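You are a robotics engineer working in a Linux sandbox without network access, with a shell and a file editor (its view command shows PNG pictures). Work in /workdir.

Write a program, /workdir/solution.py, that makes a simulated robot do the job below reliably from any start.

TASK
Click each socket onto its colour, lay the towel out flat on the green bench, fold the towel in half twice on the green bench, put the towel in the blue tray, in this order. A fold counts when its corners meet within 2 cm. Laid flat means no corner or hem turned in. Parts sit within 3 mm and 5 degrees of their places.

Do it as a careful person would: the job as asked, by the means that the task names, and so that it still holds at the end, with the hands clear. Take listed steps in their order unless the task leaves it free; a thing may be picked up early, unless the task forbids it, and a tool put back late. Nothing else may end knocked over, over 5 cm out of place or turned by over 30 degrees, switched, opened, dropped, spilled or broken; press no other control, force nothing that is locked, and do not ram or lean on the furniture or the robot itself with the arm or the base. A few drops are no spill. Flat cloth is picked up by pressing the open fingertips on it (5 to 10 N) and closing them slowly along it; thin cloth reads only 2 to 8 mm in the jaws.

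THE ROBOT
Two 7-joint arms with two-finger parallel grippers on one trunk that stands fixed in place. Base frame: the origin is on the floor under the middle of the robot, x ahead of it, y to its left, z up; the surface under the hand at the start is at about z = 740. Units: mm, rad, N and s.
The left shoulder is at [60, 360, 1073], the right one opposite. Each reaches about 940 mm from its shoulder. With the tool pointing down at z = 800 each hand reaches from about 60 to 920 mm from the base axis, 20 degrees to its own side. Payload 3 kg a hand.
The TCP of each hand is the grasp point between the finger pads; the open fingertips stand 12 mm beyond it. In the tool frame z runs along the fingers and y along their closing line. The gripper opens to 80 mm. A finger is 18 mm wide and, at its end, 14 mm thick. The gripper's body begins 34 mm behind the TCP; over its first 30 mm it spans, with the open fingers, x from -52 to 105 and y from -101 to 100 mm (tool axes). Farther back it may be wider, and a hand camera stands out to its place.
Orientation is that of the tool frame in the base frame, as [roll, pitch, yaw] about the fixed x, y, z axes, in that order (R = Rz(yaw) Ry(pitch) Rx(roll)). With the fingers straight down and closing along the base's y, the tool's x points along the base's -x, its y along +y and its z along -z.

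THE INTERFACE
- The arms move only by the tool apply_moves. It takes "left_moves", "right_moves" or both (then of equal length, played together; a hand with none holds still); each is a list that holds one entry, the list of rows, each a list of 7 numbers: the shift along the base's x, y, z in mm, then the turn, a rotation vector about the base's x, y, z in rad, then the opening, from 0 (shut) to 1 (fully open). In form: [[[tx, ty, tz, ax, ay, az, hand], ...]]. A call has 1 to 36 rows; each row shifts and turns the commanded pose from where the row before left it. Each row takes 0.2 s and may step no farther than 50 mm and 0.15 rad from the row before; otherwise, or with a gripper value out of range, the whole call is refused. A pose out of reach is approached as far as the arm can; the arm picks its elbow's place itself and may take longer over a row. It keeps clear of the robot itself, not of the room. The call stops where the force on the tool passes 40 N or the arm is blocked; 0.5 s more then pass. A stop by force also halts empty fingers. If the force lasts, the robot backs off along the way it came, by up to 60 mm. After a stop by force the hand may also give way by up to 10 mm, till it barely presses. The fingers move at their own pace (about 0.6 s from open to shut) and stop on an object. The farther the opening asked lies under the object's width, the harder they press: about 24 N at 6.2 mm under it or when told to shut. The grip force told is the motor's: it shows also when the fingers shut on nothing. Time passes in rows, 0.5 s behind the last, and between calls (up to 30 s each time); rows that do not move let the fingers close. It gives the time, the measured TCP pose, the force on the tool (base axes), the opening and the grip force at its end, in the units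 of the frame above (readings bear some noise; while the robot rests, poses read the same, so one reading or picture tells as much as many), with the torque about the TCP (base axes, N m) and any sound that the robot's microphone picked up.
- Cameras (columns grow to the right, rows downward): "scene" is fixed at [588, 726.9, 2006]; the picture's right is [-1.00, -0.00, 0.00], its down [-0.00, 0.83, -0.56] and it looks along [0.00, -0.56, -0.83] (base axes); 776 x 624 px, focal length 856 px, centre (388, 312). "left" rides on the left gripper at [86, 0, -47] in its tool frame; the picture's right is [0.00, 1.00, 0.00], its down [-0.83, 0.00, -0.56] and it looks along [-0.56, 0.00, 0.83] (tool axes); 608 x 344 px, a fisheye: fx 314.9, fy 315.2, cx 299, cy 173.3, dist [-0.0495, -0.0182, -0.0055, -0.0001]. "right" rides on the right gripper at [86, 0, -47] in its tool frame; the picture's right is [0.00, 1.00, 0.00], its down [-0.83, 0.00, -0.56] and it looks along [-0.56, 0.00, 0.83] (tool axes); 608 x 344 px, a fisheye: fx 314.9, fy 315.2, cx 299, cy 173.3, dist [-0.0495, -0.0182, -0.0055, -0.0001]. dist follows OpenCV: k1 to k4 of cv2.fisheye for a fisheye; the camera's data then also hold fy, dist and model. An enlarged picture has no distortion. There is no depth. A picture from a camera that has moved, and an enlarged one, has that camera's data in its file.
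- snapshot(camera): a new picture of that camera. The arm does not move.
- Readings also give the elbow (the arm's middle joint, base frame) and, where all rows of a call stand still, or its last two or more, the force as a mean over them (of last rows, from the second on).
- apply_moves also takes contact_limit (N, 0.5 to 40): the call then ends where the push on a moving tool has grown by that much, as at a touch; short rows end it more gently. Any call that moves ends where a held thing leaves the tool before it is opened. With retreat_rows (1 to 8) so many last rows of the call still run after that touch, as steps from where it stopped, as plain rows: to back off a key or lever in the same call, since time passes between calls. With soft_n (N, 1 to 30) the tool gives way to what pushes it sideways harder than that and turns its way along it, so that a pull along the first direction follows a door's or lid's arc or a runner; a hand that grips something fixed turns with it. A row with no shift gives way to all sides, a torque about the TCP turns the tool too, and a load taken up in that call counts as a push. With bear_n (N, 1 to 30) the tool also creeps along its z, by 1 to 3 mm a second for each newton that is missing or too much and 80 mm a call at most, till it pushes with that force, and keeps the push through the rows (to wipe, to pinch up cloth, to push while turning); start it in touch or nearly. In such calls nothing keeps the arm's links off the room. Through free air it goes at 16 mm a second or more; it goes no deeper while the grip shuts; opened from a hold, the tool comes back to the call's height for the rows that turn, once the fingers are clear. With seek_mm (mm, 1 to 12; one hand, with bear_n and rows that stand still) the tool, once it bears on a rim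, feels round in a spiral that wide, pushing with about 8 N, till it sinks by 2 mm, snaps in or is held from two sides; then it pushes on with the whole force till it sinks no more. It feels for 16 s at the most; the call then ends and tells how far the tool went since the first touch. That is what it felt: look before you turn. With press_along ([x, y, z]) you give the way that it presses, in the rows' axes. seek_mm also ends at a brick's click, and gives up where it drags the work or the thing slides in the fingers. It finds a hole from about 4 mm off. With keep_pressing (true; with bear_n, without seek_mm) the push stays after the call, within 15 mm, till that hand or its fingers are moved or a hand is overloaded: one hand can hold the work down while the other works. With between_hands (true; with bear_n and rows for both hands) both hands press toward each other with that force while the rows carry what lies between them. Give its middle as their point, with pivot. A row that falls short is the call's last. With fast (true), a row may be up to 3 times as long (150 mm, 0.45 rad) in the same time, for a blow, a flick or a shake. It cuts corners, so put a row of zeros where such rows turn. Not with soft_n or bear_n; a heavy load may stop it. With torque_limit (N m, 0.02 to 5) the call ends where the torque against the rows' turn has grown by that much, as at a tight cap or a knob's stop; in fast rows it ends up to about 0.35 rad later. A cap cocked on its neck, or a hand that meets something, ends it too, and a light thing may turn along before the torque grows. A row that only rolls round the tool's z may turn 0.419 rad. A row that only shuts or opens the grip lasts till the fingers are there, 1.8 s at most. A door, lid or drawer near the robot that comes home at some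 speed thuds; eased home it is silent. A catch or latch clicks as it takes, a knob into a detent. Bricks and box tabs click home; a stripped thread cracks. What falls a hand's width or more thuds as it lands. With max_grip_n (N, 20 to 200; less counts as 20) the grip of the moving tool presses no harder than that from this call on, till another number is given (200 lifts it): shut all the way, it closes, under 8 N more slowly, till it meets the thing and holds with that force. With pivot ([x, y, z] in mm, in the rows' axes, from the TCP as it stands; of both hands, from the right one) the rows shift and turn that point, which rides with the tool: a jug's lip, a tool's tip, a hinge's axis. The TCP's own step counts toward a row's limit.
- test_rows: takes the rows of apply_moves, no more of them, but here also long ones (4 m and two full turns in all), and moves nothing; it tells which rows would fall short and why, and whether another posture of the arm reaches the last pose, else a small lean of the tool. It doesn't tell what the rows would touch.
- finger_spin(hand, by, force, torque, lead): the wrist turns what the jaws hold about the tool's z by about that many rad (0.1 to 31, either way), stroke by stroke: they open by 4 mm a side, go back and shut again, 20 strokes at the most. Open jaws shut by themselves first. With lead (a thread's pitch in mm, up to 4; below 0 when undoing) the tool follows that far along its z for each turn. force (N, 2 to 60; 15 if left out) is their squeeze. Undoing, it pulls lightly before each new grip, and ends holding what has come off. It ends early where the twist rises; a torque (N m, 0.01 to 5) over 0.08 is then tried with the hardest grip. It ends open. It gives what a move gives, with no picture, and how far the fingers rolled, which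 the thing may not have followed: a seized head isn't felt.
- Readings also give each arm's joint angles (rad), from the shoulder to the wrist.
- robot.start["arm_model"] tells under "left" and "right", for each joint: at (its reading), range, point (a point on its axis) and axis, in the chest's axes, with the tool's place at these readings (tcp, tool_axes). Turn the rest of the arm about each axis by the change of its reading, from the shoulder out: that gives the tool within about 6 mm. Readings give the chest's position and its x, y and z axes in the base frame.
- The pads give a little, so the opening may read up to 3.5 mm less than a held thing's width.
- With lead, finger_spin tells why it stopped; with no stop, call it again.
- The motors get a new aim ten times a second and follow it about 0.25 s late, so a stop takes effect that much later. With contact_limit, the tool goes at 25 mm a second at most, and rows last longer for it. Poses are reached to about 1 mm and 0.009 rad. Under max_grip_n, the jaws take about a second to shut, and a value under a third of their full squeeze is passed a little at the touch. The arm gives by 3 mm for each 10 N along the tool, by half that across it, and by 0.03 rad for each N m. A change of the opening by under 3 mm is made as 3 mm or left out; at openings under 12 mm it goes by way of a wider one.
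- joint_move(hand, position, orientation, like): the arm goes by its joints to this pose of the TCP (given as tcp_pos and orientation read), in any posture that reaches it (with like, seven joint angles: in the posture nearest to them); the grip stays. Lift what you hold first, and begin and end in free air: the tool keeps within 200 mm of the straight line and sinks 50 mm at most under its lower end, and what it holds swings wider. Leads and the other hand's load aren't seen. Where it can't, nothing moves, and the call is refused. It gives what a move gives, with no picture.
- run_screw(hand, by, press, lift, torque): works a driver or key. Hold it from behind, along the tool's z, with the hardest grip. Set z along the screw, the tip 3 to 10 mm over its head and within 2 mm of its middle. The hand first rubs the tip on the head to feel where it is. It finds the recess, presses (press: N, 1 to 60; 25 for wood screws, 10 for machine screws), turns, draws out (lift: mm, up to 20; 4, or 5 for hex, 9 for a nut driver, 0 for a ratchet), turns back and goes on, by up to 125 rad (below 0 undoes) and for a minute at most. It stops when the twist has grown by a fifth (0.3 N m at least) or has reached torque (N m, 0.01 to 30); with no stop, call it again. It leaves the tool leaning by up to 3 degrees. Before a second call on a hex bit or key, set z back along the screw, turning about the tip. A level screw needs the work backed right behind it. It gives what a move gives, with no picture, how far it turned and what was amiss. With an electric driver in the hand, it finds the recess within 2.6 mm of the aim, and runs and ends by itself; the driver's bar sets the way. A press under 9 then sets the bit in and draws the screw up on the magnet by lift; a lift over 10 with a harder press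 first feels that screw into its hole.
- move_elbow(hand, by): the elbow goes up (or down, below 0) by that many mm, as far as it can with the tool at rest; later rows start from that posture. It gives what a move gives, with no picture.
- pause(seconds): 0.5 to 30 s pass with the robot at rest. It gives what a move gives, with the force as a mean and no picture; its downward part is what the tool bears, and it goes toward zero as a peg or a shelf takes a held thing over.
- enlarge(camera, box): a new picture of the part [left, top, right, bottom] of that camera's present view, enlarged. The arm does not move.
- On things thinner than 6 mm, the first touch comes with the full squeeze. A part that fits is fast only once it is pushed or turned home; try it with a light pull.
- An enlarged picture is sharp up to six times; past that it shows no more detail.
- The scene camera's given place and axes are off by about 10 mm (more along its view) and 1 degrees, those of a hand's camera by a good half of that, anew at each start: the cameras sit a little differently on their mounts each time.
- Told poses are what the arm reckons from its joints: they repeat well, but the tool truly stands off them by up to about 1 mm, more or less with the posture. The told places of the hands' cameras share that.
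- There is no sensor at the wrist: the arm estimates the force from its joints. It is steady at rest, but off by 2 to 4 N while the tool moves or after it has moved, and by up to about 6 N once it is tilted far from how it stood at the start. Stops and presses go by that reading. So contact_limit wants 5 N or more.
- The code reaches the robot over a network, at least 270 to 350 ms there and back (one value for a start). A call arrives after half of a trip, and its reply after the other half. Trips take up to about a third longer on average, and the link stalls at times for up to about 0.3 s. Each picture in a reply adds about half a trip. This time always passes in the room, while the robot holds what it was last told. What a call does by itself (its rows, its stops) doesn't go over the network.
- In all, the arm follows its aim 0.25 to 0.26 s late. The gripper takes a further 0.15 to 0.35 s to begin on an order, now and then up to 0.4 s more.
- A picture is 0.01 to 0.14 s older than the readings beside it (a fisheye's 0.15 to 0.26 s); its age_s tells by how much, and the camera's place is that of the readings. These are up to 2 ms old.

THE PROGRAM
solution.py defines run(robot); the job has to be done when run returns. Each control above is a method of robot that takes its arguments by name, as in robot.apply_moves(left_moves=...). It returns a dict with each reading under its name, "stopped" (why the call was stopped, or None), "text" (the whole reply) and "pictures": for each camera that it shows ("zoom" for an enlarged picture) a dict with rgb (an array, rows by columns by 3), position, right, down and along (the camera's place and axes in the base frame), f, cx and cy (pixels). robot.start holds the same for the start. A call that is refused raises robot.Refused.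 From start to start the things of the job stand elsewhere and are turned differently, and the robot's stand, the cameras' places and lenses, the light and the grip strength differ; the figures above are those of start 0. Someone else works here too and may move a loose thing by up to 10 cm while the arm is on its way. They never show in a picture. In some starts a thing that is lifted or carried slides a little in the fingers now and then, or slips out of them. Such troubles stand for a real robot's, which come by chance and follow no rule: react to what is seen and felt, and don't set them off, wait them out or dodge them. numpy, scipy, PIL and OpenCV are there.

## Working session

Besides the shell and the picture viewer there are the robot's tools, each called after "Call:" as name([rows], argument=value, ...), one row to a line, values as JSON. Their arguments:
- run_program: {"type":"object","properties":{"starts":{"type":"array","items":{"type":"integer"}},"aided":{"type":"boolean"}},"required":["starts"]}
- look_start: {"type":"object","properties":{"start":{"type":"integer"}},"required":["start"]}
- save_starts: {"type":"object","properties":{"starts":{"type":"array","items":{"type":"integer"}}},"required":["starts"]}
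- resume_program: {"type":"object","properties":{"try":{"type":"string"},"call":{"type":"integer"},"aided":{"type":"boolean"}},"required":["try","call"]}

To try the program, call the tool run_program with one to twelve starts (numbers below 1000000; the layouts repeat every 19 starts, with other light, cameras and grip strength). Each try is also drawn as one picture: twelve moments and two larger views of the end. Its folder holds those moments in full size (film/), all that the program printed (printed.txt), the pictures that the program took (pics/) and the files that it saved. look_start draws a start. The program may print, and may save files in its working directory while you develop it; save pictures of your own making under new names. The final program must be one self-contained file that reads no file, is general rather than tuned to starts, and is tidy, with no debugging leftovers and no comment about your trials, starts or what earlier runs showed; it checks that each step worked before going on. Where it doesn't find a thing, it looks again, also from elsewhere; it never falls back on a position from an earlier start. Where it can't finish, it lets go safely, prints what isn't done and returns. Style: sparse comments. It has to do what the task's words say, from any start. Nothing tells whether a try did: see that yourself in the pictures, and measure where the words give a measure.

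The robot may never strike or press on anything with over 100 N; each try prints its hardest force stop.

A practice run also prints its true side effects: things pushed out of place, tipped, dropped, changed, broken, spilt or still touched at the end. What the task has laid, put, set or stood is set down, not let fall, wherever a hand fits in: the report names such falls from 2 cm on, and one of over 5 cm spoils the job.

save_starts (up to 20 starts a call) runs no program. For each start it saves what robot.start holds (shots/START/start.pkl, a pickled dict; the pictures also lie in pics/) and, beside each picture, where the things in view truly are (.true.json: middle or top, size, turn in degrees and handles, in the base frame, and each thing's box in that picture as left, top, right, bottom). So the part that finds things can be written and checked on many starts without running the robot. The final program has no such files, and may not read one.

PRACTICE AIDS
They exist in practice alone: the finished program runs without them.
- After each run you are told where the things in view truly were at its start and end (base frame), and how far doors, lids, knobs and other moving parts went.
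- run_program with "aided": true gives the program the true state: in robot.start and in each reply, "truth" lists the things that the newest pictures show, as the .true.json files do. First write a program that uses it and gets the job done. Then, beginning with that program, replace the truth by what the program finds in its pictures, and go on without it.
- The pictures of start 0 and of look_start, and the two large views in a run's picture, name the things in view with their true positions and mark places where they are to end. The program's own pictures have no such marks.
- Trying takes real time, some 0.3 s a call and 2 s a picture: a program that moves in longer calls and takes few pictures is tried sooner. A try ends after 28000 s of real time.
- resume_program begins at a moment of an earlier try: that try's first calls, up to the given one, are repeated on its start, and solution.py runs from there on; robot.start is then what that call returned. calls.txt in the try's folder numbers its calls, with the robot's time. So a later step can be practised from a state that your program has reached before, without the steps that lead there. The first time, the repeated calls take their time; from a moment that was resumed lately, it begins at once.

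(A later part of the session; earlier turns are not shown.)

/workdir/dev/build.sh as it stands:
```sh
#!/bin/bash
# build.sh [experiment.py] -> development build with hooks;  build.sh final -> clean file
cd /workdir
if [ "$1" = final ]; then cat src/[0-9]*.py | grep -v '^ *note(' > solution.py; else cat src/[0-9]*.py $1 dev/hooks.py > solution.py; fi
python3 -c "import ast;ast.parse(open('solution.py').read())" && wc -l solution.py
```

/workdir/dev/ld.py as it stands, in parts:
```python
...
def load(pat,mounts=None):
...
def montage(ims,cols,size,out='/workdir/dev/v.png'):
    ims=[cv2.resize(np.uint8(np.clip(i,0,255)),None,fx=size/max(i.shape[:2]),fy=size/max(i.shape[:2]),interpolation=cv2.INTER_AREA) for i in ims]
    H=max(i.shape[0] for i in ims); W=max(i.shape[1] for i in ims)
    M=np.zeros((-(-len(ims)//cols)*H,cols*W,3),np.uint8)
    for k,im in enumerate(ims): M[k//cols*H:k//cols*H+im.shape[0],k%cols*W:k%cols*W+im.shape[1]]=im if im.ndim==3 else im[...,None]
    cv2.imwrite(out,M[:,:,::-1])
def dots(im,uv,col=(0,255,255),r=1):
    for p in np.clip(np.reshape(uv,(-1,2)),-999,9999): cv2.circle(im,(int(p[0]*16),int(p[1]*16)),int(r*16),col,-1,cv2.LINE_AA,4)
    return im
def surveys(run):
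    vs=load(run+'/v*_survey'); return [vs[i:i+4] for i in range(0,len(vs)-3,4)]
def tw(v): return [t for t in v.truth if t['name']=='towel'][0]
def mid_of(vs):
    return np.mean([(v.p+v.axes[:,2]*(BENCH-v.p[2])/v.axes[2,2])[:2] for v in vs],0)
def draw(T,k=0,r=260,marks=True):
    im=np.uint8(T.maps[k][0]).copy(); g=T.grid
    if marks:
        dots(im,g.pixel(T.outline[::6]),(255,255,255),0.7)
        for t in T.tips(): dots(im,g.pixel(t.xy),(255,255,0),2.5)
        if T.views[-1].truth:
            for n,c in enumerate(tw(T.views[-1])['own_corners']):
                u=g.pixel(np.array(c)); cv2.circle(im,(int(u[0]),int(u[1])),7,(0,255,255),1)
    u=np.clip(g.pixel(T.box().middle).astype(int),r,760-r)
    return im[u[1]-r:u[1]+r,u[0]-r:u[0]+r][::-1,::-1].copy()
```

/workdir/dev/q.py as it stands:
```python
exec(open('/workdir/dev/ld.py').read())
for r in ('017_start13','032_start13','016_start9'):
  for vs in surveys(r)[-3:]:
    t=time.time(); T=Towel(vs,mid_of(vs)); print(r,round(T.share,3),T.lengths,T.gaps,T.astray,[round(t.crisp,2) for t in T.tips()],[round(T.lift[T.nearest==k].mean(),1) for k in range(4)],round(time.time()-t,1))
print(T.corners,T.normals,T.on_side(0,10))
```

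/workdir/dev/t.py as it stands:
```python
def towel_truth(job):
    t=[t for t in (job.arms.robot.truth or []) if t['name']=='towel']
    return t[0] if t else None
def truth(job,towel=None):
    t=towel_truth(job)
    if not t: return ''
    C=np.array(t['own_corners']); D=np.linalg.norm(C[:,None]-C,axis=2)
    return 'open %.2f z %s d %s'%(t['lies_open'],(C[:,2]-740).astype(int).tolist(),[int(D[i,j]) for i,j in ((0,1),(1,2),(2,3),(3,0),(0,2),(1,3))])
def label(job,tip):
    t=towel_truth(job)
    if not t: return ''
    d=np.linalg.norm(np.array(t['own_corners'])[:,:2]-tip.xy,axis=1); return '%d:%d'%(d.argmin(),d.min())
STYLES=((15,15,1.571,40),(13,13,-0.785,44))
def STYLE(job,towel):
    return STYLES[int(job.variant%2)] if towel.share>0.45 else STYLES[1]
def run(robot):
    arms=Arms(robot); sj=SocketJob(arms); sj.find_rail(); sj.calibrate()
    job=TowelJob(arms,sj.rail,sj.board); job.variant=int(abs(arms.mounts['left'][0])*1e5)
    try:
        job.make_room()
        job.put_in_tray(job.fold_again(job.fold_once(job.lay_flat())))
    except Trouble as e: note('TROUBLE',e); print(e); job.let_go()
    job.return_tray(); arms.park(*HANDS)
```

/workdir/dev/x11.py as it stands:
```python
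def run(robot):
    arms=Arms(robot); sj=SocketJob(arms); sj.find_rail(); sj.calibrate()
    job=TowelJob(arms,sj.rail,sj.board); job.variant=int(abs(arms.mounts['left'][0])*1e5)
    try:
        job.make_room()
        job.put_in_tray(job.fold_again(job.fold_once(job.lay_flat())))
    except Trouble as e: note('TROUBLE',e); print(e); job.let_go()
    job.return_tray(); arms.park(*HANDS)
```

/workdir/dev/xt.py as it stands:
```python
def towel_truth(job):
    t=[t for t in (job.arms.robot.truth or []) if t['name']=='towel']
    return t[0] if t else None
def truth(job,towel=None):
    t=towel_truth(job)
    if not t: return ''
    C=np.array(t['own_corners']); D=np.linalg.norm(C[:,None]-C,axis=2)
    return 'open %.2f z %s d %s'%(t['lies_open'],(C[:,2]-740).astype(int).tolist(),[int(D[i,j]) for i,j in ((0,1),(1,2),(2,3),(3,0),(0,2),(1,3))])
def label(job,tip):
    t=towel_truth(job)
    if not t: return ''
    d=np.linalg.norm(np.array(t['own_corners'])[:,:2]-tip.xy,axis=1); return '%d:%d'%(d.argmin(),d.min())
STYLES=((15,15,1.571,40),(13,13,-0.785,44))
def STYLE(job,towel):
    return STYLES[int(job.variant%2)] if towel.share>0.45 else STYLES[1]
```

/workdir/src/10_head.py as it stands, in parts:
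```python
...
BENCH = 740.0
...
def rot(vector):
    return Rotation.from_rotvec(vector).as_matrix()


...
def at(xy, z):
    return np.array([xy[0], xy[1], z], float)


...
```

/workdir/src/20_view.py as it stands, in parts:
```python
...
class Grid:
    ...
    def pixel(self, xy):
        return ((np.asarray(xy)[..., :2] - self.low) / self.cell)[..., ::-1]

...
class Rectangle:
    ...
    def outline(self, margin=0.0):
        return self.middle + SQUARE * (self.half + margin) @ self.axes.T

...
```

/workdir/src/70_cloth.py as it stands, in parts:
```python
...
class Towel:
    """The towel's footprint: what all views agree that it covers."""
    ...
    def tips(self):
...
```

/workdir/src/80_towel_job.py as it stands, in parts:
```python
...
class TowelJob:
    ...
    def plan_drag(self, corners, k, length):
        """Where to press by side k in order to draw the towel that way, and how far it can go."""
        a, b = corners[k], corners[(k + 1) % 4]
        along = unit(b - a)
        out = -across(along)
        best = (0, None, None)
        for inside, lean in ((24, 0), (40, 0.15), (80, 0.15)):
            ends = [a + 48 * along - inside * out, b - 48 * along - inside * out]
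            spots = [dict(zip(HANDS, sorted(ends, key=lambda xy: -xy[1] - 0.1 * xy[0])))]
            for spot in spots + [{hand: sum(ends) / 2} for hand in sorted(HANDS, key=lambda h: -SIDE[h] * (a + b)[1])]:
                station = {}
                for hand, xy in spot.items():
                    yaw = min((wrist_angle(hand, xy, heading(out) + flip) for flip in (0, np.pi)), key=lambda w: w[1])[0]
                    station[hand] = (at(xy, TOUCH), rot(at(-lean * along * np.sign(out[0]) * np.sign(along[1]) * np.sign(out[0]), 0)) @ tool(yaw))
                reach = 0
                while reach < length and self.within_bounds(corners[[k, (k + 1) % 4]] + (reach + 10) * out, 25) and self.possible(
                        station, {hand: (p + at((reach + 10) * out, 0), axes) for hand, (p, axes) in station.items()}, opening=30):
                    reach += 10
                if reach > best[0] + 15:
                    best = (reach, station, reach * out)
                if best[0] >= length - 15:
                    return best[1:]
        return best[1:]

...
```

```bash
cd /workdir; cat src/60_socket_job.py
```

```text
# ---------------------------------------------------------------- clicking the sockets on

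GRIP_HEIGHT = 22.0
CARRY = PAD_LEVEL + LENGTH + 40
PRESS = 27.0


class SocketJob:
    def __init__(self, arms):
        self.arms = arms
        self.hand = self.rail = self.board = None
        self.loose, self.seated, self.perched = {}, set(), set()

    def run(self):
        self.find_rail()
        self.calibrate()
        tries = np.zeros(8)
        for _ in range(12):
            try:
                self.survey()
                if len(self.seated) == 8:
                    return
                for colour in sorted(self.perched):
                    self.press_home(colour)
                while any(tries[c] < 7 for c in self.loose):
                    colour = min(self.loose, key=lambda c: (tries[c] + 2 * (not self.loose[c].stands), -self.rail.seat(c)[0]))
                    tries[colour] += 1
                    self.handle(self.loose[colour])
            except Trouble as trouble:
                note("TROUBLE", trouble)
                self.let_go()
        self.survey()
        if len(self.seated) < 8:
            raise Trouble("sockets not clicked on: " + ", ".join(COLOURS[c] for c in range(8) if c not in self.seated))

    # -- looking

    def find_rail(self):
        arms = self.arms
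        for ahead, aside in ((0, 0), (220, 0), (100, 200), (100, -150)):
            arms.move({h: [(at(arms.tcp(h), max(arms.tcp(h)[2], BENCH + 150)),),
                           (at((430 + ahead, (280 + aside) * SIDE[h]), BENCH + 360), tool(0, 0.35), 80)] for h in HANDS})
            views = [arms.look(h, at(arms.tcp(h) + [90, 0, 0], BENCH), 300) for h in HANDS]
            self.rail, pads = spot_rail(views, Grid([200, -750], [1100, 750], 3.0), np.radians(np.arange(0, 360, 2.0)))
            note("spotted", self.rail.p, pads)
            if pads > 3.8:
                self.hand = self.hand or ("left" if self.rail.p[1] > -100 else "right")
                self.find_board(views)
                return
        raise Trouble("the socket rail was not found")

    def find_board(self, views):
        grid = Grid(self.rail.p - 420, self.rail.p + 420, 3.0)
        evidence = seen = 0
        for view in views:
            rgb, free = view.flatten(grid, BOARD)
            hue, sat, val = hue_sat_val(rgb)
            wood = ramp(np.abs(hue - 38), 16, 10) * ramp(sat, 0.28, 0.36)
            evidence += (np.maximum(ramp(sat, 0.24, 0.17), wood) * ramp(val, 0.2, 0.3) - bench_likeness(rgb)) * free
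            seen += free
        evidence = evidence / np.maximum(seen, 1) * ~grid.paint(self.rail.outline(3))
        self.board, score = grid.find_rectangle(evidence, np.array([170.0, 90.0]), np.radians(np.arange(-45, 46, 1.5)))
        note("board", self.board.middle, self.board.angle * 57.3, score)

    def views_of(self, hand, point, stances, breadth=0.6, offsets=((0, 0, 0),)):
        """Pictures of a place from several (yaw, pitch, distance) stances."""
        views = []
        for yaw, pitch, distance in stances:
            p, axes = self.arms.viewpoint(hand, point, yaw * SIDE[hand], pitch, distance)
            here = self.arms.tcp(hand)
            self.arms.move({hand: [(at(here, max(here[2], CARRY)),), (at(p, max(p[2], CARRY)), axes), (p,)]})
            views += [self.arms.look(hand, point + offset, breadth * distance) for offset in offsets]
        return views

    def calibrate(self):
        """Works out how the hand cameras truly sit, from pictures of the rail."""
        views = []
        for hand in sorted(HANDS, key=lambda h: h == self.hand):
            self.arms.park(*(h for h in HANDS if h != hand))
            stances = ((0, 0.1, 330), (0, 0, 160), (-0.9, -0.2, 240), (-1.7, 0.3, 180), (-1.4, 0.1, 350))
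            if hand == self.hand:
                stances = ((0, 0, 360), (0.7, 0.5, 260), (0.8, 0, 135), (0, 0, 135), (-0.8, 0, 135), (-1.6, 0, 135),
                           (-2.3, 0, 135), (-1.57, 0.55, 260), (-1.2, 0, 360))
            views += self.views_of(hand, self.rail.p, stances)
        self.rail, agree = fit_rail(views, self.rail, [30, 30, 10, 0.3, 0.3, 0.3], (4, 4, 2, 1, 1), self.arms.mounts)
        note("rail", self.rail.p, self.rail.up * 57.3, agree)
        if self.rail.up[2] > 0.9997 and abs(self.rail.p[2] - PAD_LEVEL) < 5:
            self.rail.p[2] = PAD_LEVEL
            self.rail, agree = fit_rail(views, self.rail, [30, 30, 0.02, 0.3, 0.3, 0.3], (2, 1, 1), self.arms.mounts)
        note("rail", self.rail.p, self.rail.up * 57.3, agree, *[self.arms.mounts[h] * [1, 1, 1, 57, 57, 57] for h in HANDS])

    def on_stud(self, colour, height=0.0):
        return Socket(colour, self.rail.seat(colour) + height * self.rail.up, self.rail.up)

    def track_rail(self, views, afresh=False, held=None):
        """Fits the rail to pictures, leaving out what the sockets hide; tells whether it is plainly there.

        Afresh, it may lie anywhere near and at another tilt; otherwise it has only slid a little.
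        """
        rail = self.rail
        if afresh:
            grid = Grid(rail.p - 320, rail.p + 320, 2.0)
            seen, _ = spot_rail(views, grid, heading(rail.axes[:, 0]) + np.radians(np.arange(-60, 61)))
            rails = [rail, match_rail(views, rail, 6, False), match_rail(views, seen, 15, True)]
            rail = rails[(rail_match(views, rails) + [0.06, 0.04, 0]).argmax()]
        saved = [view.free.copy() for view in views]
        for view in views:
            for socket in [Socket(c, rail.seat(c), rail.up) for c in self.seated | self.perched] + ([held] if held else []):
                view.hide(socket.hull(1.5))
        if afresh:
            rail, agree = fit_rail(views, rail, [9, 9, 3, 0.2, 0.2, 0.1], (3, 3, 2, 1))
            if rail.up[2] > 0.9997 and abs(rail.p[2] - PAD_LEVEL) < 3:
                level = Rail(at(rail.p, PAD_LEVEL), rot([0, 0, heading(rail.axes[:, 0])]))
                rail, agree = fit_rail(views, level, [9, 9, 0.02, 1e-4, 1e-4, 0.1], (2, 1))
        else:
            rail, agree = fit_rail(views, match_rail(views, rail, 8, False), [5, 5, 0.02, 1e-4, 1e-4, 0.01], (3, 1.5, 1))
        match = rail_match(views, [rail])[0]
        for view, free in zip(views, saved):
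            view.free = free
        note("track", rail.p - self.rail.p, rail.up * 57.3, agree, match)
        if agree > 14 * len(views) and match > 0.55:
            self.rail = rail
            return True
        return False

    def survey(self):
        """Finds the rail, the board and every socket afresh."""
        for turn in (0, 0.3, -0.3):
            middle = at((2 * self.board.middle + self.rail.p[:2]) / 3 + [0, 30 * SIDE[self.hand]], BOARD)
            stances = [(yaw + turn, 0.05, 350) for yaw in (0, -0.8, -1.57)]
            views = self.views_of(self.hand, middle, stances, 0.47, ((-105, 0, 0), (105, 0, 0)))
            if self.track_rail(views, afresh=True):
                break
            self.find_rail()
            self.arms.park(*(h for h in HANDS if h != self.hand))
        else:
            raise Trouble("the socket rail was lost")
        self.find_board(views)
        self.loose, self.seated, self.perched = {}, set(), set()
        for colour in range(8):
            self.judge(views, colour)
        self.find_loose(views, Grid(middle - 330, middle + 330, 1.5))
        for offset in ((0, 250), (250, 100), (0, -300), (250, -200), (250, 350), (-150, 0)):
            if len(self.loose) + len(self.seated | self.perched) < 8:
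                centre = middle + [offset[0], offset[1] * SIDE[self.hand], 0]
                views = self.views_of(self.hand, centre, ((0, 0, 350), (-0.9, 0, 350)), 0.47, ((-105, 0, 0), (105, 0, 0)))
                self.find_loose(views, Grid(centre - 280, centre + 280, 1.5))

    def judge(self, views, colour):
        """Notes whether a socket is clicked on its stud, only perched on it, or not there."""
        middles = np.array([self.on_stud(colour, h).middle for h in np.arange(-4, 13, 0.5)])
        socket = best_socket(views, colour, middles, self.rail.up[None], 0.5)
        height = (socket.foot - self.rail.seat(colour)) @ self.rail.up
        note("judge", COLOURS[colour], height, socket.score)
        self.seated.discard(colour)
        self.perched.discard(colour)
        if socket.score > LIKELY:
            (self.seated if height < 2.2 else self.perched).add(colour)

    def find_loose(self, views, grid):
        for view in views:
            view.hide(self.rail.hull())
            for colour in self.seated | self.perched:
                view.hide(self.on_stud(colour).hull(1))
            view.fields.clear()
        allowed = ~grid.paint(self.rail.outline(3))
        for colour in range(8):
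            if colour not in self.seated | self.perched | set(self.loose):
                socket = find_socket(views, grid, colour, allowed)
                note("found", COLOURS[colour], socket.foot, socket.axis, socket.score)
                if socket.score > LIKELY + 0.08 * (not socket.stands):
                    self.loose[colour] = socket
            if colour in self.loose:
                allowed &= np.linalg.norm(grid.xy - self.loose[colour].middle[:2], axis=2) > 20

    # -- planning

    def obstacles(self, without):
        board = Grid(self.board.middle - 200, self.board.middle + 200, 5.0).points(BOARD).reshape(-1, 3)
        rail = self.rail.place([[x, y, 0 if y else STUD_HEIGHT] for x in np.linspace(-1, 1, 67) * RAIL[0]
                                for y in (-RAIL[1], -12, 0, 12, RAIL[1])])
        sockets = [s for s in self.loose.values() if s.colour != without] + [self.on_stud(c) for c in self.seated | self.perched]
        rims = [np.linspace(s.hull()[::2], s.hull()[1::2], 5).reshape(-1, 3) for s in sockets]
        return np.concatenate([board[self.board.outside(board) < 0] - 2.5 * UP, rail] + rims)

    def grasps(self, socket, others):
        """Poses in which to take a socket, the most direct first: (position, axes, way that the socket is to point)."""
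        options = []
        if abs(socket.axis[2]) > 0.7:
            for yaw in np.arange(-np.pi, np.pi, 0.15):
                for pitch in (0, 0.3, -0.3, 0.55, -0.55) if socket.stands else (-0.6,):
                    for higher in (0, 4):
                        p = socket.middle + (GRIP_HEIGHT - LENGTH / 2 + higher) * UP
                        cost = 0.6 * abs(wrap(yaw + 0.3 * SIDE[self.hand])) + 0.3 * higher + 8 * abs(pitch) + 2 * (pitch != 0)
                        options.append((cost, p, tool(yaw, pitch), UP if socket.stands else at(-way(yaw), 0)))
        else:
            for turn, pitch, along in ((np.pi, -0.6, 20), (0, 0.87, 27), (np.pi, -0.45, 22), (0, 0.75, 27)):
                for higher in (0, 2):
                    p = socket.foot + along * socket.axis + (max(17.0 - socket.radius, 0) + higher) * UP
                    options.append((len(options), p, tool(heading(socket.axis) + turn, pitch), UP))
        rated = []
        for cost, p, axes, goal in options:
            room = clearance(p, axes, 2 * socket.radius + 10, others[np.linalg.norm(others - p, axis=1) < 150])
            if room > 0 and wrist_angle(self.hand, p, lean_and_yaw(self.hand, p, axes)[3])[1] < 2.95:
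                rated.append((cost + 2 * max(5 - room, 0), p, axes, goal))
        return [option[1:] for option in sorted(rated, key=lambda option: option[0])]

    def choose_grasp(self, socket):
        tested = []
        for p, axes, goal in self.grasps(socket, self.obstacles(socket.colour)):
            if any(norm(rotvec(axes @ other.T)) < 0.25 for other in tested):
                continue
            tested.append(axes)
            if self.arms.reaches(self.hand, *self.approach(p, axes), (p,), (p - at(12 * way(bearing(self.hand, p)), 0),)):
                return p, axes, goal
            if len(tested) > 40:
                break
        raise Trouble(f"no way to take the {COLOURS[socket.colour]} socket")

    def approach(self, p, axes, opening=None):
        hover = p - 45 * axes[:, 2]
        high = max(hover[2], CARRY + 10)
        here = self.arms.tcp(self.hand)
        return (at(here, max(here[2], high)),), (at(hover, high), axes, opening), (hover,)

    # -- handling

    def handle(self, socket):
        arms, hand = self.arms, self.hand
        p, axes, goal = self.choose_grasp(socket)
        note("##", COLOURS[socket.colour], p, lean_and_yaw(hand, p, axes))
        opening = 2 * socket.radius + 10
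        arms.go(hand, *self.approach(p, axes, opening + 20))
        view = arms.look(hand, socket.middle, 45)
        seen = refine_socket([view], socket, 5)
        note("close", seen.middle - socket.middle, seen.axis, seen.score)
        if seen.score < LIKELY:
            raise Trouble("the socket is not where it was")
        axes = rot(turn_between(socket.axis, seen.axis)) @ axes
        p = p + seen.middle - socket.middle
        arms.go(hand, (p - 28 * axes[:, 2], axes, opening + 4), step=20)
        if arms.move({hand: [(p - 20 * axes[:, 2], None, opening), (p,)]}, step=5, contact_limit=9):
            raise Trouble("the fingers met something")
        arms.grip([hand], [0] * 3)
        if abs(arms.width(hand) - 2 * socket.radius + 0.5) > 3:
            raise Trouble("the socket is not in the fingers")
        del self.loose[socket.colour]
        p, axes = arms.pose(hand)
        held = Socket(socket.colour, (seen.foot - p) @ axes * [1, 0, 1], seen.axis @ axes)
        arms.go(hand, (p + 12 * UP,), (at(p, CARRY + 10),), step=30)
        if held.axis[2] < -0.97:
            self.click_on(held)
        else:
            self.set_down(held, goal)

    def in_hand(self, held):
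        """Looks how the held socket (given in the tool's frame) now sits in the fingers."""
        p, axes = self.arms.pose(self.hand)
        view = self.arms.look(self.hand, p + axes @ held.middle, 32)
        best = Socket(held.colour, p + axes @ held.foot, axes @ held.axis)
        for slide, turn, sharpness in ((1.5, 0.1, 0.7), (0.5, 0.035, 0.3)):
            steps = np.array([best.axis * along + np.cross(best.axis, axes[:, 1]) * aside
                              for along in range(-6, 7) for aside in (-1, 0, 1)]) * slide
            turns = np.array([rot(axes[:, 1] * k * turn) @ best.axis for k in range(-4, 5)])
            best = best_socket([view], held.colour, best.middle + steps, turns, sharpness)
        seen = Socket(held.colour, (best.foot - p) @ axes, best.axis @ axes, best.score)
        note("in hand", held.foot, seen.foot, seen.axis, seen.score)
        shifted = norm(seen.foot - held.foot) > 2.5 or norm(seen.axis - held.axis) > 0.09
        return seen if shifted and seen.score > LIKELY else held

    def pose_for(self, held, foot, axis, yaw):
        """The tool pose that puts the held socket's foot at a place, with its axis along the given one."""
        axes = rot(turn_between(UP, axis)) @ tool(yaw) @ rot(turn_between(held.axis, -UP))
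        return foot - axes @ held.foot, axes

    def click_on(self, held):
        arms, hand, colour = self.arms, self.hand, held.colour

        def above(height):
            return self.pose_for(held, self.on_stud(colour, height).foot, self.rail.up, self.rail_yaw())

        def offset():
            return (arms.tcp(hand) - above(0)[0]) @ self.rail.axes

        def find_stud():
            p, axes = arms.pose(hand)
            view = arms.look(hand, self.rail.seat(colour) - 15 * at(way(self.rail_yaw()), 0), 75)
            return self.track_rail([view], held=Socket(colour, p + axes @ held.foot, axes @ held.axis))

        for attempt in range(5):
            if norm(offset()[:2]) > 10:
                arms.go(hand, (at(above(50)[0], max(above(50)[0][2], CARRY + 10)), above(0)[1]), above(26))
            else:
                arms.go(hand, above(32), above(26), step=15)
            held = self.in_hand(held)
            if held.axis[2] > -0.96 or held.foot[2] < 16:
                break
            if not find_stud():
                self.refind_rail()
                continue
            for height in (6, 4.5, 3, 2):
                arms.move({hand: above(STUD_HEIGHT + height)}, step=10)
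                if norm(offset()[:2]) < 0.45:
                    break
            arms.move({hand: above(-1)}, step=2, contact_limit=7)
            snapped = self.snapped()
            note("touch at", offset())
            for seek in ({}, {"seek_mm": 4.0}, {})[attempt > 0:]:
                if not snapped:
                    arms.grip([hand], [0] * (2 if seek else 4), bear_n=PRESS if seek or offset()[2] < 8.7 else 14,
                              press_along=[float(x) for x in -self.rail.up], **seek)
                    snapped = self.snapped()
                    note("pressed to", offset(), seek, snapped)
            if offset()[2] < -2:
                arms.move({hand: (arms.tcp(hand) - offset()[2] * self.rail.up,)}, step=3)
            if not snapped:
                find_stud()
                held = self.in_hand(held)
                note("pressed at", offset())
            if snapped or norm(offset()[:2]) < 2.5 and offset()[2] < 6.5:
                self.release(held, arms.tcp(hand) + 45 * self.rail.up)
                self.check_seat(colour)
                if colour in self.perched:
                    self.press_home(colour)
                if colour not in self.seated:
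                    raise Trouble("the socket is not on its stud")
                return
        arms.rise(hand, CARRY + 10)
        self.set_down(held, UP)

    def rail_yaw(self):
        return wrap(2 * heading(self.rail.axes[:, 0])) / 2

    def snapped(self):
        return any(sound in str(self.arms.now.get("heard")) for sound in ("snap", "click"))

    def refind_rail(self):
        views = self.views_of(self.hand, self.rail.p, ((-1.57, 0.2, 340), (-0.7, 0, 340), (0, 0, 340)), 0.7)
        if self.track_rail(views, afresh=True):
            self.find_board(views)

    def release(self, held, clear):
        opening = 2 * held.radius + 12
        self.arms.grip([self.hand], [opening])
        self.arms.move({self.hand: (clear, None, opening)}, step=15)

    def check_seat(self, colour):
        self.arms.grip([self.hand], [60])
        view = self.arms.look(self.hand, self.on_stud(colour).middle, 70)
        self.seated.add(colour)
        self.track_rail([view])
        self.judge([view], colour)

    def press_home(self, colour):
        """Pushes a perched socket down with the shut fingertips."""
        arms, hand, up = self.arms, self.hand, self.rail.up
        axes = rot(turn_between(UP, up)) @ tool(self.rail_yaw())
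        top = self.rail.seat(colour) + (LENGTH + 12.5) * up
        arms.go(hand, *self.approach(top + 15 * up, axes, 4), (top + 15 * up,))
        arms.move({hand: (top - 2 * up,)}, step=2, contact_limit=6)
        arms.grip([hand], [4] * 8, bear_n=30)
        arms.go(hand, (top + 12 * up,), (top + 25 * up,), step=4)
        self.check_seat(colour)

    def free_places(self, held, goal):
        """Poses in which the held socket can be set down with room round it, the handiest first."""
        others = self.obstacles(held.colour)
        tall = others[others[:, 2] > BOARD]
        best = self.rail.p[:2] + [0, 110 * SIDE[self.hand]]
        spots = Grid(self.board.middle - 200, self.board.middle + 200, 20.0).xy.reshape(-1, 2)
        spots = spots[(self.board.outside(spots) < -28) & (np.linalg.norm(spots - [60, 360 * SIDE[self.hand]], axis=1) > 340)]
        room = np.array([np.linalg.norm(tall[:, :2] - xy, axis=1).min() for xy in spots])
        spots = spots[np.argsort(np.linalg.norm(spots - best, axis=1) + 10 * np.maximum(55 - room, 0))]
        for yaw in np.array([-0.8, -1.57, 0, -2.3, 0.8, 1.57] if held.axis[0] < 0 else [0, -1.57, 1.57, -0.8, 0.8]) * SIDE[self.hand]:
            axis = UP if goal[2] > 0.5 else at(-way(yaw), 0)
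            places = (Socket(held.colour, at(xy, BOARD + held.radius * (goal[2] < 0.5)), axis) for xy in spots)
            clear = (place for place in places if np.linalg.norm(tall - place.middle, axis=1).min() > held.radius + 16
                     and clearance(*self.pose_for(held, place.foot, axis, yaw), 2 * held.radius + 14, tall) > 6)
            yield from ((place, yaw) for place in islice(clear, 0, 12, 4))

    def set_down(self, held, goal):
        arms, hand = self.arms, self.hand
        for place, yaw in self.free_places(held, goal):
            p, axes = self.pose_for(held, place.foot, place.axis, yaw)
            if arms.reaches(hand, (at(p, CARRY + 25), axes), (p,), (p - 45 * axes[:, 2],)):
                break
        else:
            raise Trouble("no room to set a socket down")
        arms.go(hand, (at(arms.tcp(hand), CARRY + 25),), (at(p, CARRY + 25), axes))
        held = self.in_hand(held)
        p, axes = self.pose_for(held, place.foot, place.axis, yaw)
        arms.go(hand, (p + 25 * UP, axes), (p + 12 * UP,), step=20)
        arms.move({hand: (p - 14 * UP,)}, step=2, contact_limit=5)
        note("set down", arms.tcp(hand) - p)
        self.release(held, arms.tcp(hand) - 40 * axes[:, 2] + 10 * UP)
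        arms.grip([hand], [60])
        socket = socket_near([arms.look(hand, place.middle, 55)], held.colour, place.middle)
        note("stands", socket.foot, socket.axis, socket.score)
        if socket.score < LIKELY:
            raise Trouble("the socket did not stay where it was set")
        self.loose[held.colour] = socket

    def let_go(self):
        """Gets the hand empty and clear after a mishap."""
        arms, hand = self.arms, self.hand
        p, axes = arms.pose(hand)
        if arms.opening[hand] < 1 and arms.width(hand) > 8:
            arms.move({hand: (at(p, max(p[2] - 20, BENCH + 60)),)}, step=10, contact_limit=6)
            arms.move({hand: (at(p, BENCH + 12),)}, step=3, contact_limit=6)
        arms.grip([hand], [min(max(arms.opening[hand], arms.width(hand) + 10), 80)])
        arms.move({hand: (arms.tcp(hand) - 35 * axes[:, 2],)}, step=15)
        arms.rise(hand, CARRY + 30)
        arms.grip([hand], [80])
```

```bash
cd /workdir; cat src/30_rail.py src/40_sockets.py
```

```text
# ---------------------------------------------------------------- the rail

BOARD = BENCH + 12
PAD_LEVEL = BOARD + 14
STUDS = np.array([-143.0, -107, -70, -32, 8, 50, 94, 141])
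STUD_HEIGHT = 9.3
PAD = np.array([13.4, 20.0])
RAIL = np.array([165.0, 25.0])


class Rail:
    """The middle of the pads' plane, and axes with x from pink to white."""

    def __init__(self, p, axes):
        self.p, self.axes = p, axes
        self.up = axes[:, 2]

    def moved(self, change):
        return Rail(self.p + change[:3], rot(change[3:6]) @ self.axes)

    def place(self, local):
        return self.p + np.asarray(local) @ self.axes.T

    def seat(self, colour):
        return self.place([STUDS[colour], 0, 0])

    def outline(self, margin=0.0):
        return self.place(np.c_[SQUARE * (RAIL + margin), np.zeros(4)])[:, :2]

    def hull(self):
        return self.place(box_corners([*-RAIL, -13], [*RAIL, 1]))


def spot_rail(views, grid, headings):
    """The level rail that best matches the row of colours, and how many pads match."""
    maps, seen = 0, 0
    for view in views:
        rgb, free = view.flatten(grid, PAD_LEVEL)
        pads = [likeness(rgb, c) * free for c in range(8)]
        pads[7] *= ramp(rgb.min(2), 120, 170)
        maps, seen = maps + np.array(pads), seen + free
    maps = [blur(m / np.maximum(seen, 1), 7 / grid.cell) for m in maps]
    best = (-1, None, 0)
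    for angle in headings:
        score = sum(cv2.warpAffine(m, np.c_[np.eye(2), -s * way(angle)[::-1] / grid.cell], grid.shape[::-1])
                    for m, s in zip(maps, STUDS))
        if score.max() > best[0]:
            best = (score.max(), grid.xy[np.unravel_index(score.argmax(), grid.shape)], angle)
    return Rail(at(best[1], PAD_LEVEL), rot([0, 0, best[2]])), best[0]


def rail_match(views, rails):
    """How well rails match the pictures, from 0 to 1: coloured pads on a black ground."""
    pads = [[s + x, y, 0] for s in STUDS for x, y in SQUARE * (PAD - 2.5)]
    ground = [[s + x, y, 0] for s in STUDS for x, y in np.r_[SQUARE * (PAD + [2.5, -4]), SQUARE * (PAD + [-4, 2.5])]]
    points = np.array([rail.p for rail in rails])[:, None] + np.array(pads + ground) @ np.array([rail.axes.T for rail in rails])
    total = weight = 0
    for view in views:
        uv = view.project(points)
        rgb, free = view.sample(uv), view.sample(uv, view.free)
        like = np.concatenate([likeness(rgb[:, 4 * c:4 * c + 4], c) * ramp(rgb[:, 4 * c:4 * c + 4].max(2), 30, 130 if c == 7 else 45)
                               for c in range(8)] + [ramp(rgb[:, 32:].max(2), 75, 45)], 1)
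        total, weight = total + like * free, weight + free
    return np.sqrt(total[:, :32].sum(1) / (weight[:, :32].sum(1) + 1) * total[:, 32:].sum(1) / (weight[:, 32:].sum(1) + 1))


def match_rail(views, rail, reach, may_tilt):
    """The best match among rails shifted by up to reach; if they may tilt, they also turn, roll and sink."""
    def best(changes):
        rails = [rail.moved(np.array(change, float)) for change in changes]
        return rails[(rail_match(views, rails) - 0.001 * np.linalg.norm(np.array(changes)[:, :3], axis=1)).argmax()]

    for _ in range(3 if may_tilt else 1):
        rail = best([[*shift, 0, 0, turn] for shift in lattice(reach, reach / 5)
                     for turn in (np.arange(-3, 4) * reach / 800 if may_tilt else [0])])
        if may_tilt:
            level = turn_between(rail.up, UP)
            tilts = [np.zeros(3)] + [level + roll * rail.axes[:, 0] for roll in (0, 0.17, -0.17, 0.3, -0.3)]
            rail = best([[*(shift + z * UP), *tilt] for shift in lattice(2, 2) for z in (0, -3, 3, -7, -12, 12) for tilt in tilts])
        reach = max(reach / 2, 5)
    return rail


def pad_edges():
    """Points on the pads' edges, each with its outward normal."""
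    sides = [(n * PAD + t * across(n) * PAD, n) for n in np.array([[1, 0], [0, 1], [-1, 0], [0, -1]])
             for t in np.linspace(-0.85, 0.85, 10)]
    return (np.array([[s + p[0], p[1], 0] for s in STUDS for p, _ in sides]),
            np.array([[n[0], n[1], 0.0] for _ in STUDS for _, n in sides]))


def match_pad_edges(view, rail, reach):
    """Model points with the pixels and normals of the pad edges found within reach (mm) of them."""
    local, outward = pad_edges()
    points, outward = rail.place(local), outward @ rail.axes.T
    step = min(0.25, reach / 6)
    steps = np.arange(-reach - 3 * step, reach + 3.1 * step, step)
    along = np.cross(rail.up, outward)
    uv = view.project(points[:, None, None] + steps[:, None, None] * outward[:, None, None]
                      + np.array([-0.8, 0, 0.8])[:, None] * along[:, None, None])
    rgb = view.sample(uv).mean(2)
    vivid = 2 * rgb.max(2) - rgb.min(2)
    fall = blur(vivid[:, :-4] - vivid[:, 4:], 0.01) / step
    top = fall.max(1, keepdims=True)
    near = np.abs(np.arange(fall.shape[1]) - fall.argmax(1)[:, None]) <= 3
    weight = np.maximum(fall - 0.5 * top, 0) * near + 1e-9
    offset = (weight * steps[2:-2]).sum(1) / weight.sum(1)
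    good = (top[:, 0] > 50) & (np.abs(offset) < reach) & (view.sample(uv, view.free).min((1, 2)) > 0.99)
    found = points + offset[:, None] * outward
    pixel = view.project(found)
    tangent = unit(view.project(found + along) - pixel)
    return local[good], pixel[good], np.stack([-tangent[:, 1], tangent[:, 0]], 1)[good]


def match_pad_middles(view, rail):
    grid = Grid(rail.p - 200, rail.p + 200, 2.0)
    seen, _ = spot_rail([view], grid, heading(rail.axes[:, 0]) + np.radians(np.arange(-4, 5)))
    local = np.array([[s, 0, 0] for s in STUDS if view.sees(seen.place([s, 0, 0])) > 0.9] * 2).reshape(-1, 3)
    return local, view.project(seen.place(local)), np.repeat(np.eye(2), len(local) // 2, 0)


def solve_rail(views, matches, rail, slack, prior, mounts=None):
    """Moves the rail, and the cameras' mounts if given, till the matched points fit; also gives the misfits in mm."""
    cameras = sorted({view.camera for view in views}) if mounts else []

    def misfits(x):
        moved = rail.moved(x)
        for view in views if mounts else ():
            view.set_mount(x[6 + 6 * cameras.index(view.camera):][:6])
        parts = [((view.project(moved.place(local)) - uv) * normal).sum(1) / view.scale(rail.p)
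                 for view, (local, uv, normal) in zip(views, matches)]
        drift = np.r_[moved.p - prior[0].p, rotvec(moved.axes @ prior[0].axes.T)] / prior[1]
        loose = x[6:] / np.tile([6, 6, 6, 0.012, 0.012, 0.012], len(cameras))
        return np.concatenate(parts), np.r_[drift, loose]

    def cost(x):
        data, rest = misfits(x)
        return np.r_[np.sign(data) * np.sqrt(np.log1p((data / slack) ** 2)), rest]

    x = np.concatenate([np.zeros(6)] + [mounts[c] for c in cameras])
    x = least_squares(cost, x, x_scale=np.tile([1, 1, 1, 0.005, 0.005, 0.005], len(x) // 6), max_nfev=15).x
    for k, camera in enumerate(cameras):
        mounts[camera] = x[6 + 6 * k:][:6]
    return rail.moved(x), misfits(x)[0]


def fit_rail(views, rail, spread, reaches, mounts=None):
    """The rail fitted to its pads' edges, and the number of edge points that agree with it."""
    prior = (rail, np.array(spread))
    if mounts:
        rail, _ = solve_rail(views, [match_pad_middles(v, rail) for v in views], rail, 2.0, prior, mounts)
    for reach in reaches:
        matches = [match_pad_edges(view, rail, reach) for view in views]
        rail, misfit = solve_rail(views, matches, rail, max(reach / 3, 0.4), prior, mounts)
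    return rail, int((np.abs(misfit) < 0.5).sum())


# ---------------------------------------------------------------- the sockets

LENGTH, BAND = 32.0, 20.0
LIKELY, CERTAIN = 0.22, 0.45
RADII = np.array([[7.9, 6.5, 4.4], [7.9, 7.4, 5.1], [8.7, 8.7, 6.2], [9.2, 9.1, 6.8],
                  [10.3, 10.3, 7.4], [11.4, 11.5, 8.7], [12.7, 12.8, 9.7], [14.8, 14.4, 11.2]])


class Socket:
    """A socket by the middle of its coloured end (foot) and the way from there to its chrome end."""

    def __init__(self, colour, foot, axis, score=0.0):
        self.colour, self.foot, self.axis, self.score = colour, foot, axis, score
        self.radius = RADII[colour, 0]
        self.middle = foot + axis * LENGTH / 2
        self.stands = axis[2] > 0.7

    def hull(self, margin=0.0):
        frame = frame_along(self.axis)
        rim = [frame[:, :2] @ way(a) * (self.radius + margin) for a in np.arange(12) * np.pi / 6]
        return np.array([self.foot + r + self.axis * h for r in rim for h in (-margin, LENGTH + margin)])


def socket_model(colour, from_top):
    """Edge points, their tangents and points of the colour; x is toward the viewer, z along the socket."""
    band, top, bore = RADII[colour]
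    front, whole = np.linspace(-1.3, 1.3, 9), np.arange(16) * np.pi / 8
    arcs = [(band, 0, front), (top, BAND, front), (top, LENGTH, whole), (bore, LENGTH, whole)]
    if not from_top:
        arcs = [(top, LENGTH - 0.5, front), (band, BAND, front), (band, 0, whole), (4.2, 0, whole)]
    arcs.append((band, 9.5, front[2:7]))
    points = [[*r * way(a), h] for r, h, angles in arcs for a in angles]
    tangents = [[*across(way(a)), 0] for _, _, angles in arcs for a in angles]
    for h in np.linspace(2, LENGTH - 2, 8):
        points += [[0.7, side * (band if h < BAND else top), h] for side in (-1, 1)]
        tangents += [[0, 0, 1]] * 2
    paint = [[*band * way(a), h] for a in (-0.9, -0.3, 0.3, 0.9) for h in (3, 7, 11, 15)]
    chrome = [[*top * way(a), h] for a in (-0.7, 0, 0.7) for h in (25, 29)]
    return np.array(points), np.array(tangents, float), np.array(paint + chrome)


def socket_scores(views, colour, feet, axes, sharpness):
    """How well sockets at these poses match the pictures' edges and colours, from 0 to about 1."""
    models = [np.array(part) for part in zip(socket_model(colour, False), socket_model(colour, True))]
    edges = edge_weight = tint = tint_weight = 0
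    for view in views:
        if not view.sees(feet[::7] + axes[::7] * LENGTH / 2).any():
            continue
        to_camera = view.p - feet - axes * LENGTH / 2
        height = (to_camera * axes).sum(1)
        toward = unit(to_camera - height[:, None] * axes)
        frames = np.stack([toward, np.cross(axes, toward), axes], 1)
        points, tangents, faces = (m[(height > 0).astype(int)] @ frames for m in models)
        scale = view.scale(feet[0])
        uv = view.project(points + feet[:, None])
        du, dv = np.moveaxis(view.project(points + feet[:, None] + 0.1 * tangents) - uv, -1, 0) / (0.1 * scale)
        length = np.hypot(du, dv) + 1e-6
        field = view.sample(uv, view.edge_field(sharpness * scale))
        edges += ((field[..., 0] * (dv * dv - du * du) - field[..., 1] * 2 * du * dv) / length).sum(1)
        edge_weight += (view.sample(uv, view.free) * length).sum(1)
        uv = view.project(faces + feet[:, None])
        side_on = (unit(to_camera) * toward).sum(1, keepdims=True)
        weight = view.sample(uv, view.free) * ramp(side_on, 0.1, 0.4)
        rgb = view.sample(uv)
        like, contrast = likeness(rgb, colour) * weight, 0.5
        if COLOURS[colour] == "white":
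            shade = rgb.sum(2) / (np.median(rgb[:, :16].sum(2), axis=1, keepdims=True) + 1)
            like, contrast = like * ramp(np.abs(shade - 1), 0.4, 0.2), 0.5 * (axes[:, 2] < 0.5)
        tint += like[:, :16].mean(1) - contrast * like[:, 16:].mean(1)
        tint_weight += weight[:, :16].mean(1)
    if np.isscalar(edges):
        return np.zeros(len(feet))
    return edges / (edge_weight + 10) * (0.3 + 0.7 * ramp((tint + 0.05) / (tint_weight + 0.1), 0, 0.8))


def best_socket(views, colour, middles, axes, sharpness):
    """The best of all pairs of these middles and axes."""
    middles, axes = np.repeat(middles, len(axes), 0), np.tile(axes, (len(middles), 1))
    feet = middles - axes * LENGTH / 2
    scores = socket_scores(views, colour, feet, axes, sharpness)
    k = scores.argmax()
    return Socket(colour, feet[k], axes[k], scores[k])


def refine_socket(views, socket, reach=3.0):
    for span, step, turn in ((reach, 1.0, 0.1), (1.0, 0.25, 0.03)):
        axes = [socket.axis] if socket.stands else [rot(UP * a * turn) @ socket.axis for a in range(-3, 4)]
        socket = best_socket(views, socket.colour, socket.middle + lattice(span, step), np.array(axes), 0.2 + 0.4 * step)
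    return socket


def socket_near(views, colour, xy):
    """The best socket round a place: standing or lying, on the bench or on the board."""
    level = np.array([at(way(a), 0) for a in np.arange(24) * np.pi / 12])
    found = []
    for height, axes, step in ((LENGTH / 2, UP[None], 2.0), (RADII[colour, 0], level, 3.0)):
        for ground in (BOARD, BENCH):
            rough = best_socket(views, colour, at(xy, ground + height) + lattice(15, step), axes, 0.5 * step)
            found.append(refine_socket(views, rough) if rough.score > 0.08 else rough)
        if max(s.score for s in found) > CERTAIN:
            break
    return max(found, key=lambda s: s.score)


def socket_hints(views, grid, colour):
    """Maps that peak where a socket of this colour may be."""
    tint = rings = seen = 0
    radius = RADII[colour, 1:, None] / grid.cell
    angles = np.arange(24) * np.pi / 12
    for view in views:
        rgb, free = view.flatten(grid, BOARD + 6)
        like = likeness(rgb, colour) * free
        if COLOURS[colour] == "white":
            like *= rgb.min(2) / 255
        elif COLOURS[colour] != "green":
            large = cv2.morphologyEx(np.uint8(blur(like, 2) > 0.3), cv2.MORPH_OPEN, disc(26 / grid.cell))
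            like *= 1 - cv2.dilate(large, disc(45 / grid.cell))
        tint += cv2.morphologyEx(blur(like, 5 / grid.cell), cv2.MORPH_TOPHAT, np.ones((int(50 / grid.cell),) * 2))
        seen += free
        if COLOURS[colour] == "white":
            rgb, free = view.flatten(grid, BOARD + LENGTH)
            field = blur(edge_ways(rgb), 0.8) * free[..., None]
            for r in radius:
                for a in angles:
                    rings += cv2.warpAffine(field @ way(2 * a), np.c_[np.eye(2), r * way(a)], grid.shape[::-1])
    seen = blur(seen, 3) + 0.5
    return [tint / seen] + ([] if np.isscalar(rings) else [rings / seen])


def find_socket(views, grid, colour, allowed):
    spots = [xy for hint in socket_hints(views, grid, colour) for xy in grid.peaks(hint * allowed, 4, 22)]
    best = Socket(colour, np.zeros(3), UP)
    for xy in spots:
        if best.score < CERTAIN:
            best = max(best, socket_near(views, colour, xy), key=lambda s: s.score)
    return best
```

```bash
cd /workdir; python3 - <<'E'
import re
p='src/80_towel_job.py'; s=open(p).read()
s=s.replace("rot(at(-lean * along * np.sign(out[0]) * np.sign(along[1]) * np.sign(out[0]), 0))","rot(at(-lean * along * np.sign(out[0]), 0))")
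open(p,'w').write(s)
p='dev/ld.py'; s=open(p).read()
s=s[:s.index('def surveys')]+'''def surveys(run):
    vs=[v for v in load(run+'/v*_listcomp')+load(run+'/v*_views_round')]
    vs.sort(key=lambda v:v.name); out=[]; i=0
    num=lambda v:int(os.path.basename(v.name)[1:4])
    while i+3<len(vs):
        if [v.camera for v in vs[i:i+4]]==['left','right']*2 and num(vs[i+3])-num(vs[i])==3 and min(v.now[v.camera+'_tcp_pos'][2] for v in vs[i:i+4])>1000: out.append(vs[i:i+4]); i+=4
        else: i+=1
    return out
def tw(v):
    t=[t for t in (v.truth or []) if t['name']=='towel']; return t[0] if t else None
def mid_of(vs):
    return np.mean([(v.p+v.axes[:,2]*(BENCH-v.p[2])/v.axes[2,2])[:2] for v in vs],0)
def towel_of(vs):
    T=Towel(vs,mid_of(vs)); T.views=vs; return T
def draw(T,k=0,r=260,marks=True,centre=None,text=None):
    im=np.uint8(T.maps[k][0]).copy(); g=T.grid
    if marks:
        dots(im,g.pixel(T.outline[::6]),(255,255,255),0.7)
        for t in T.tips(): dots(im,g.pixel(t.xy),(255,255,0),2.5)
        if tw(T.views[-1]):
            for n,c in enumerate(tw(T.views[-1])['own_corners']):
                u=g.pixel(np.array(c)); cv2.circle(im,(int(u[0]),int(u[1])),7,(0,255,255),1)
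    u=np.clip(g.pixel((T.outline.min(0)+T.outline.max(0))/2 if centre is None else centre).astype(int),r,800-r)
    im=im[u[1]-r:u[1]+r,u[0]-r:u[0]+r][::-1,::-1].copy()
    if text: cv2.putText(im,text,(4,22),0,0.75,(255,255,255),2,cv2.LINE_AA)
    return im
'''
open(p,'w').write(s)
open('dev/sv.py','w').write('''exec(open('/workdir/dev/ld.py').read())
# sv.py run[,run..] [size] [cols] : all surveys of these runs
ims=[]; size=int(sys.argv[2]) if len(sys.argv)>2 else 250; cols=int(sys.argv[3]) if len(sys.argv)>3 else 6
for pat in sys.argv[1].split(','):
  for d in sorted(glob.glob('/workdir/runs/'+pat+'*')):
    r=os.path.basename(d)
    for vs in surveys(r)[1:]:
        T=towel_of(vs); ims.append(draw(T,1,r=240,text='%s %s %.2f'%(r.split('start')[1],os.path.basename(vs[0].name)[:4],T.share)))
montage(ims,cols,size)
''')
E
cat dev/xt.py dev/x11.py > dev/t.py; dev/build.sh dev/t.py; python3 --version
```

```text
1884 solution.py
Python 3.13.15
```

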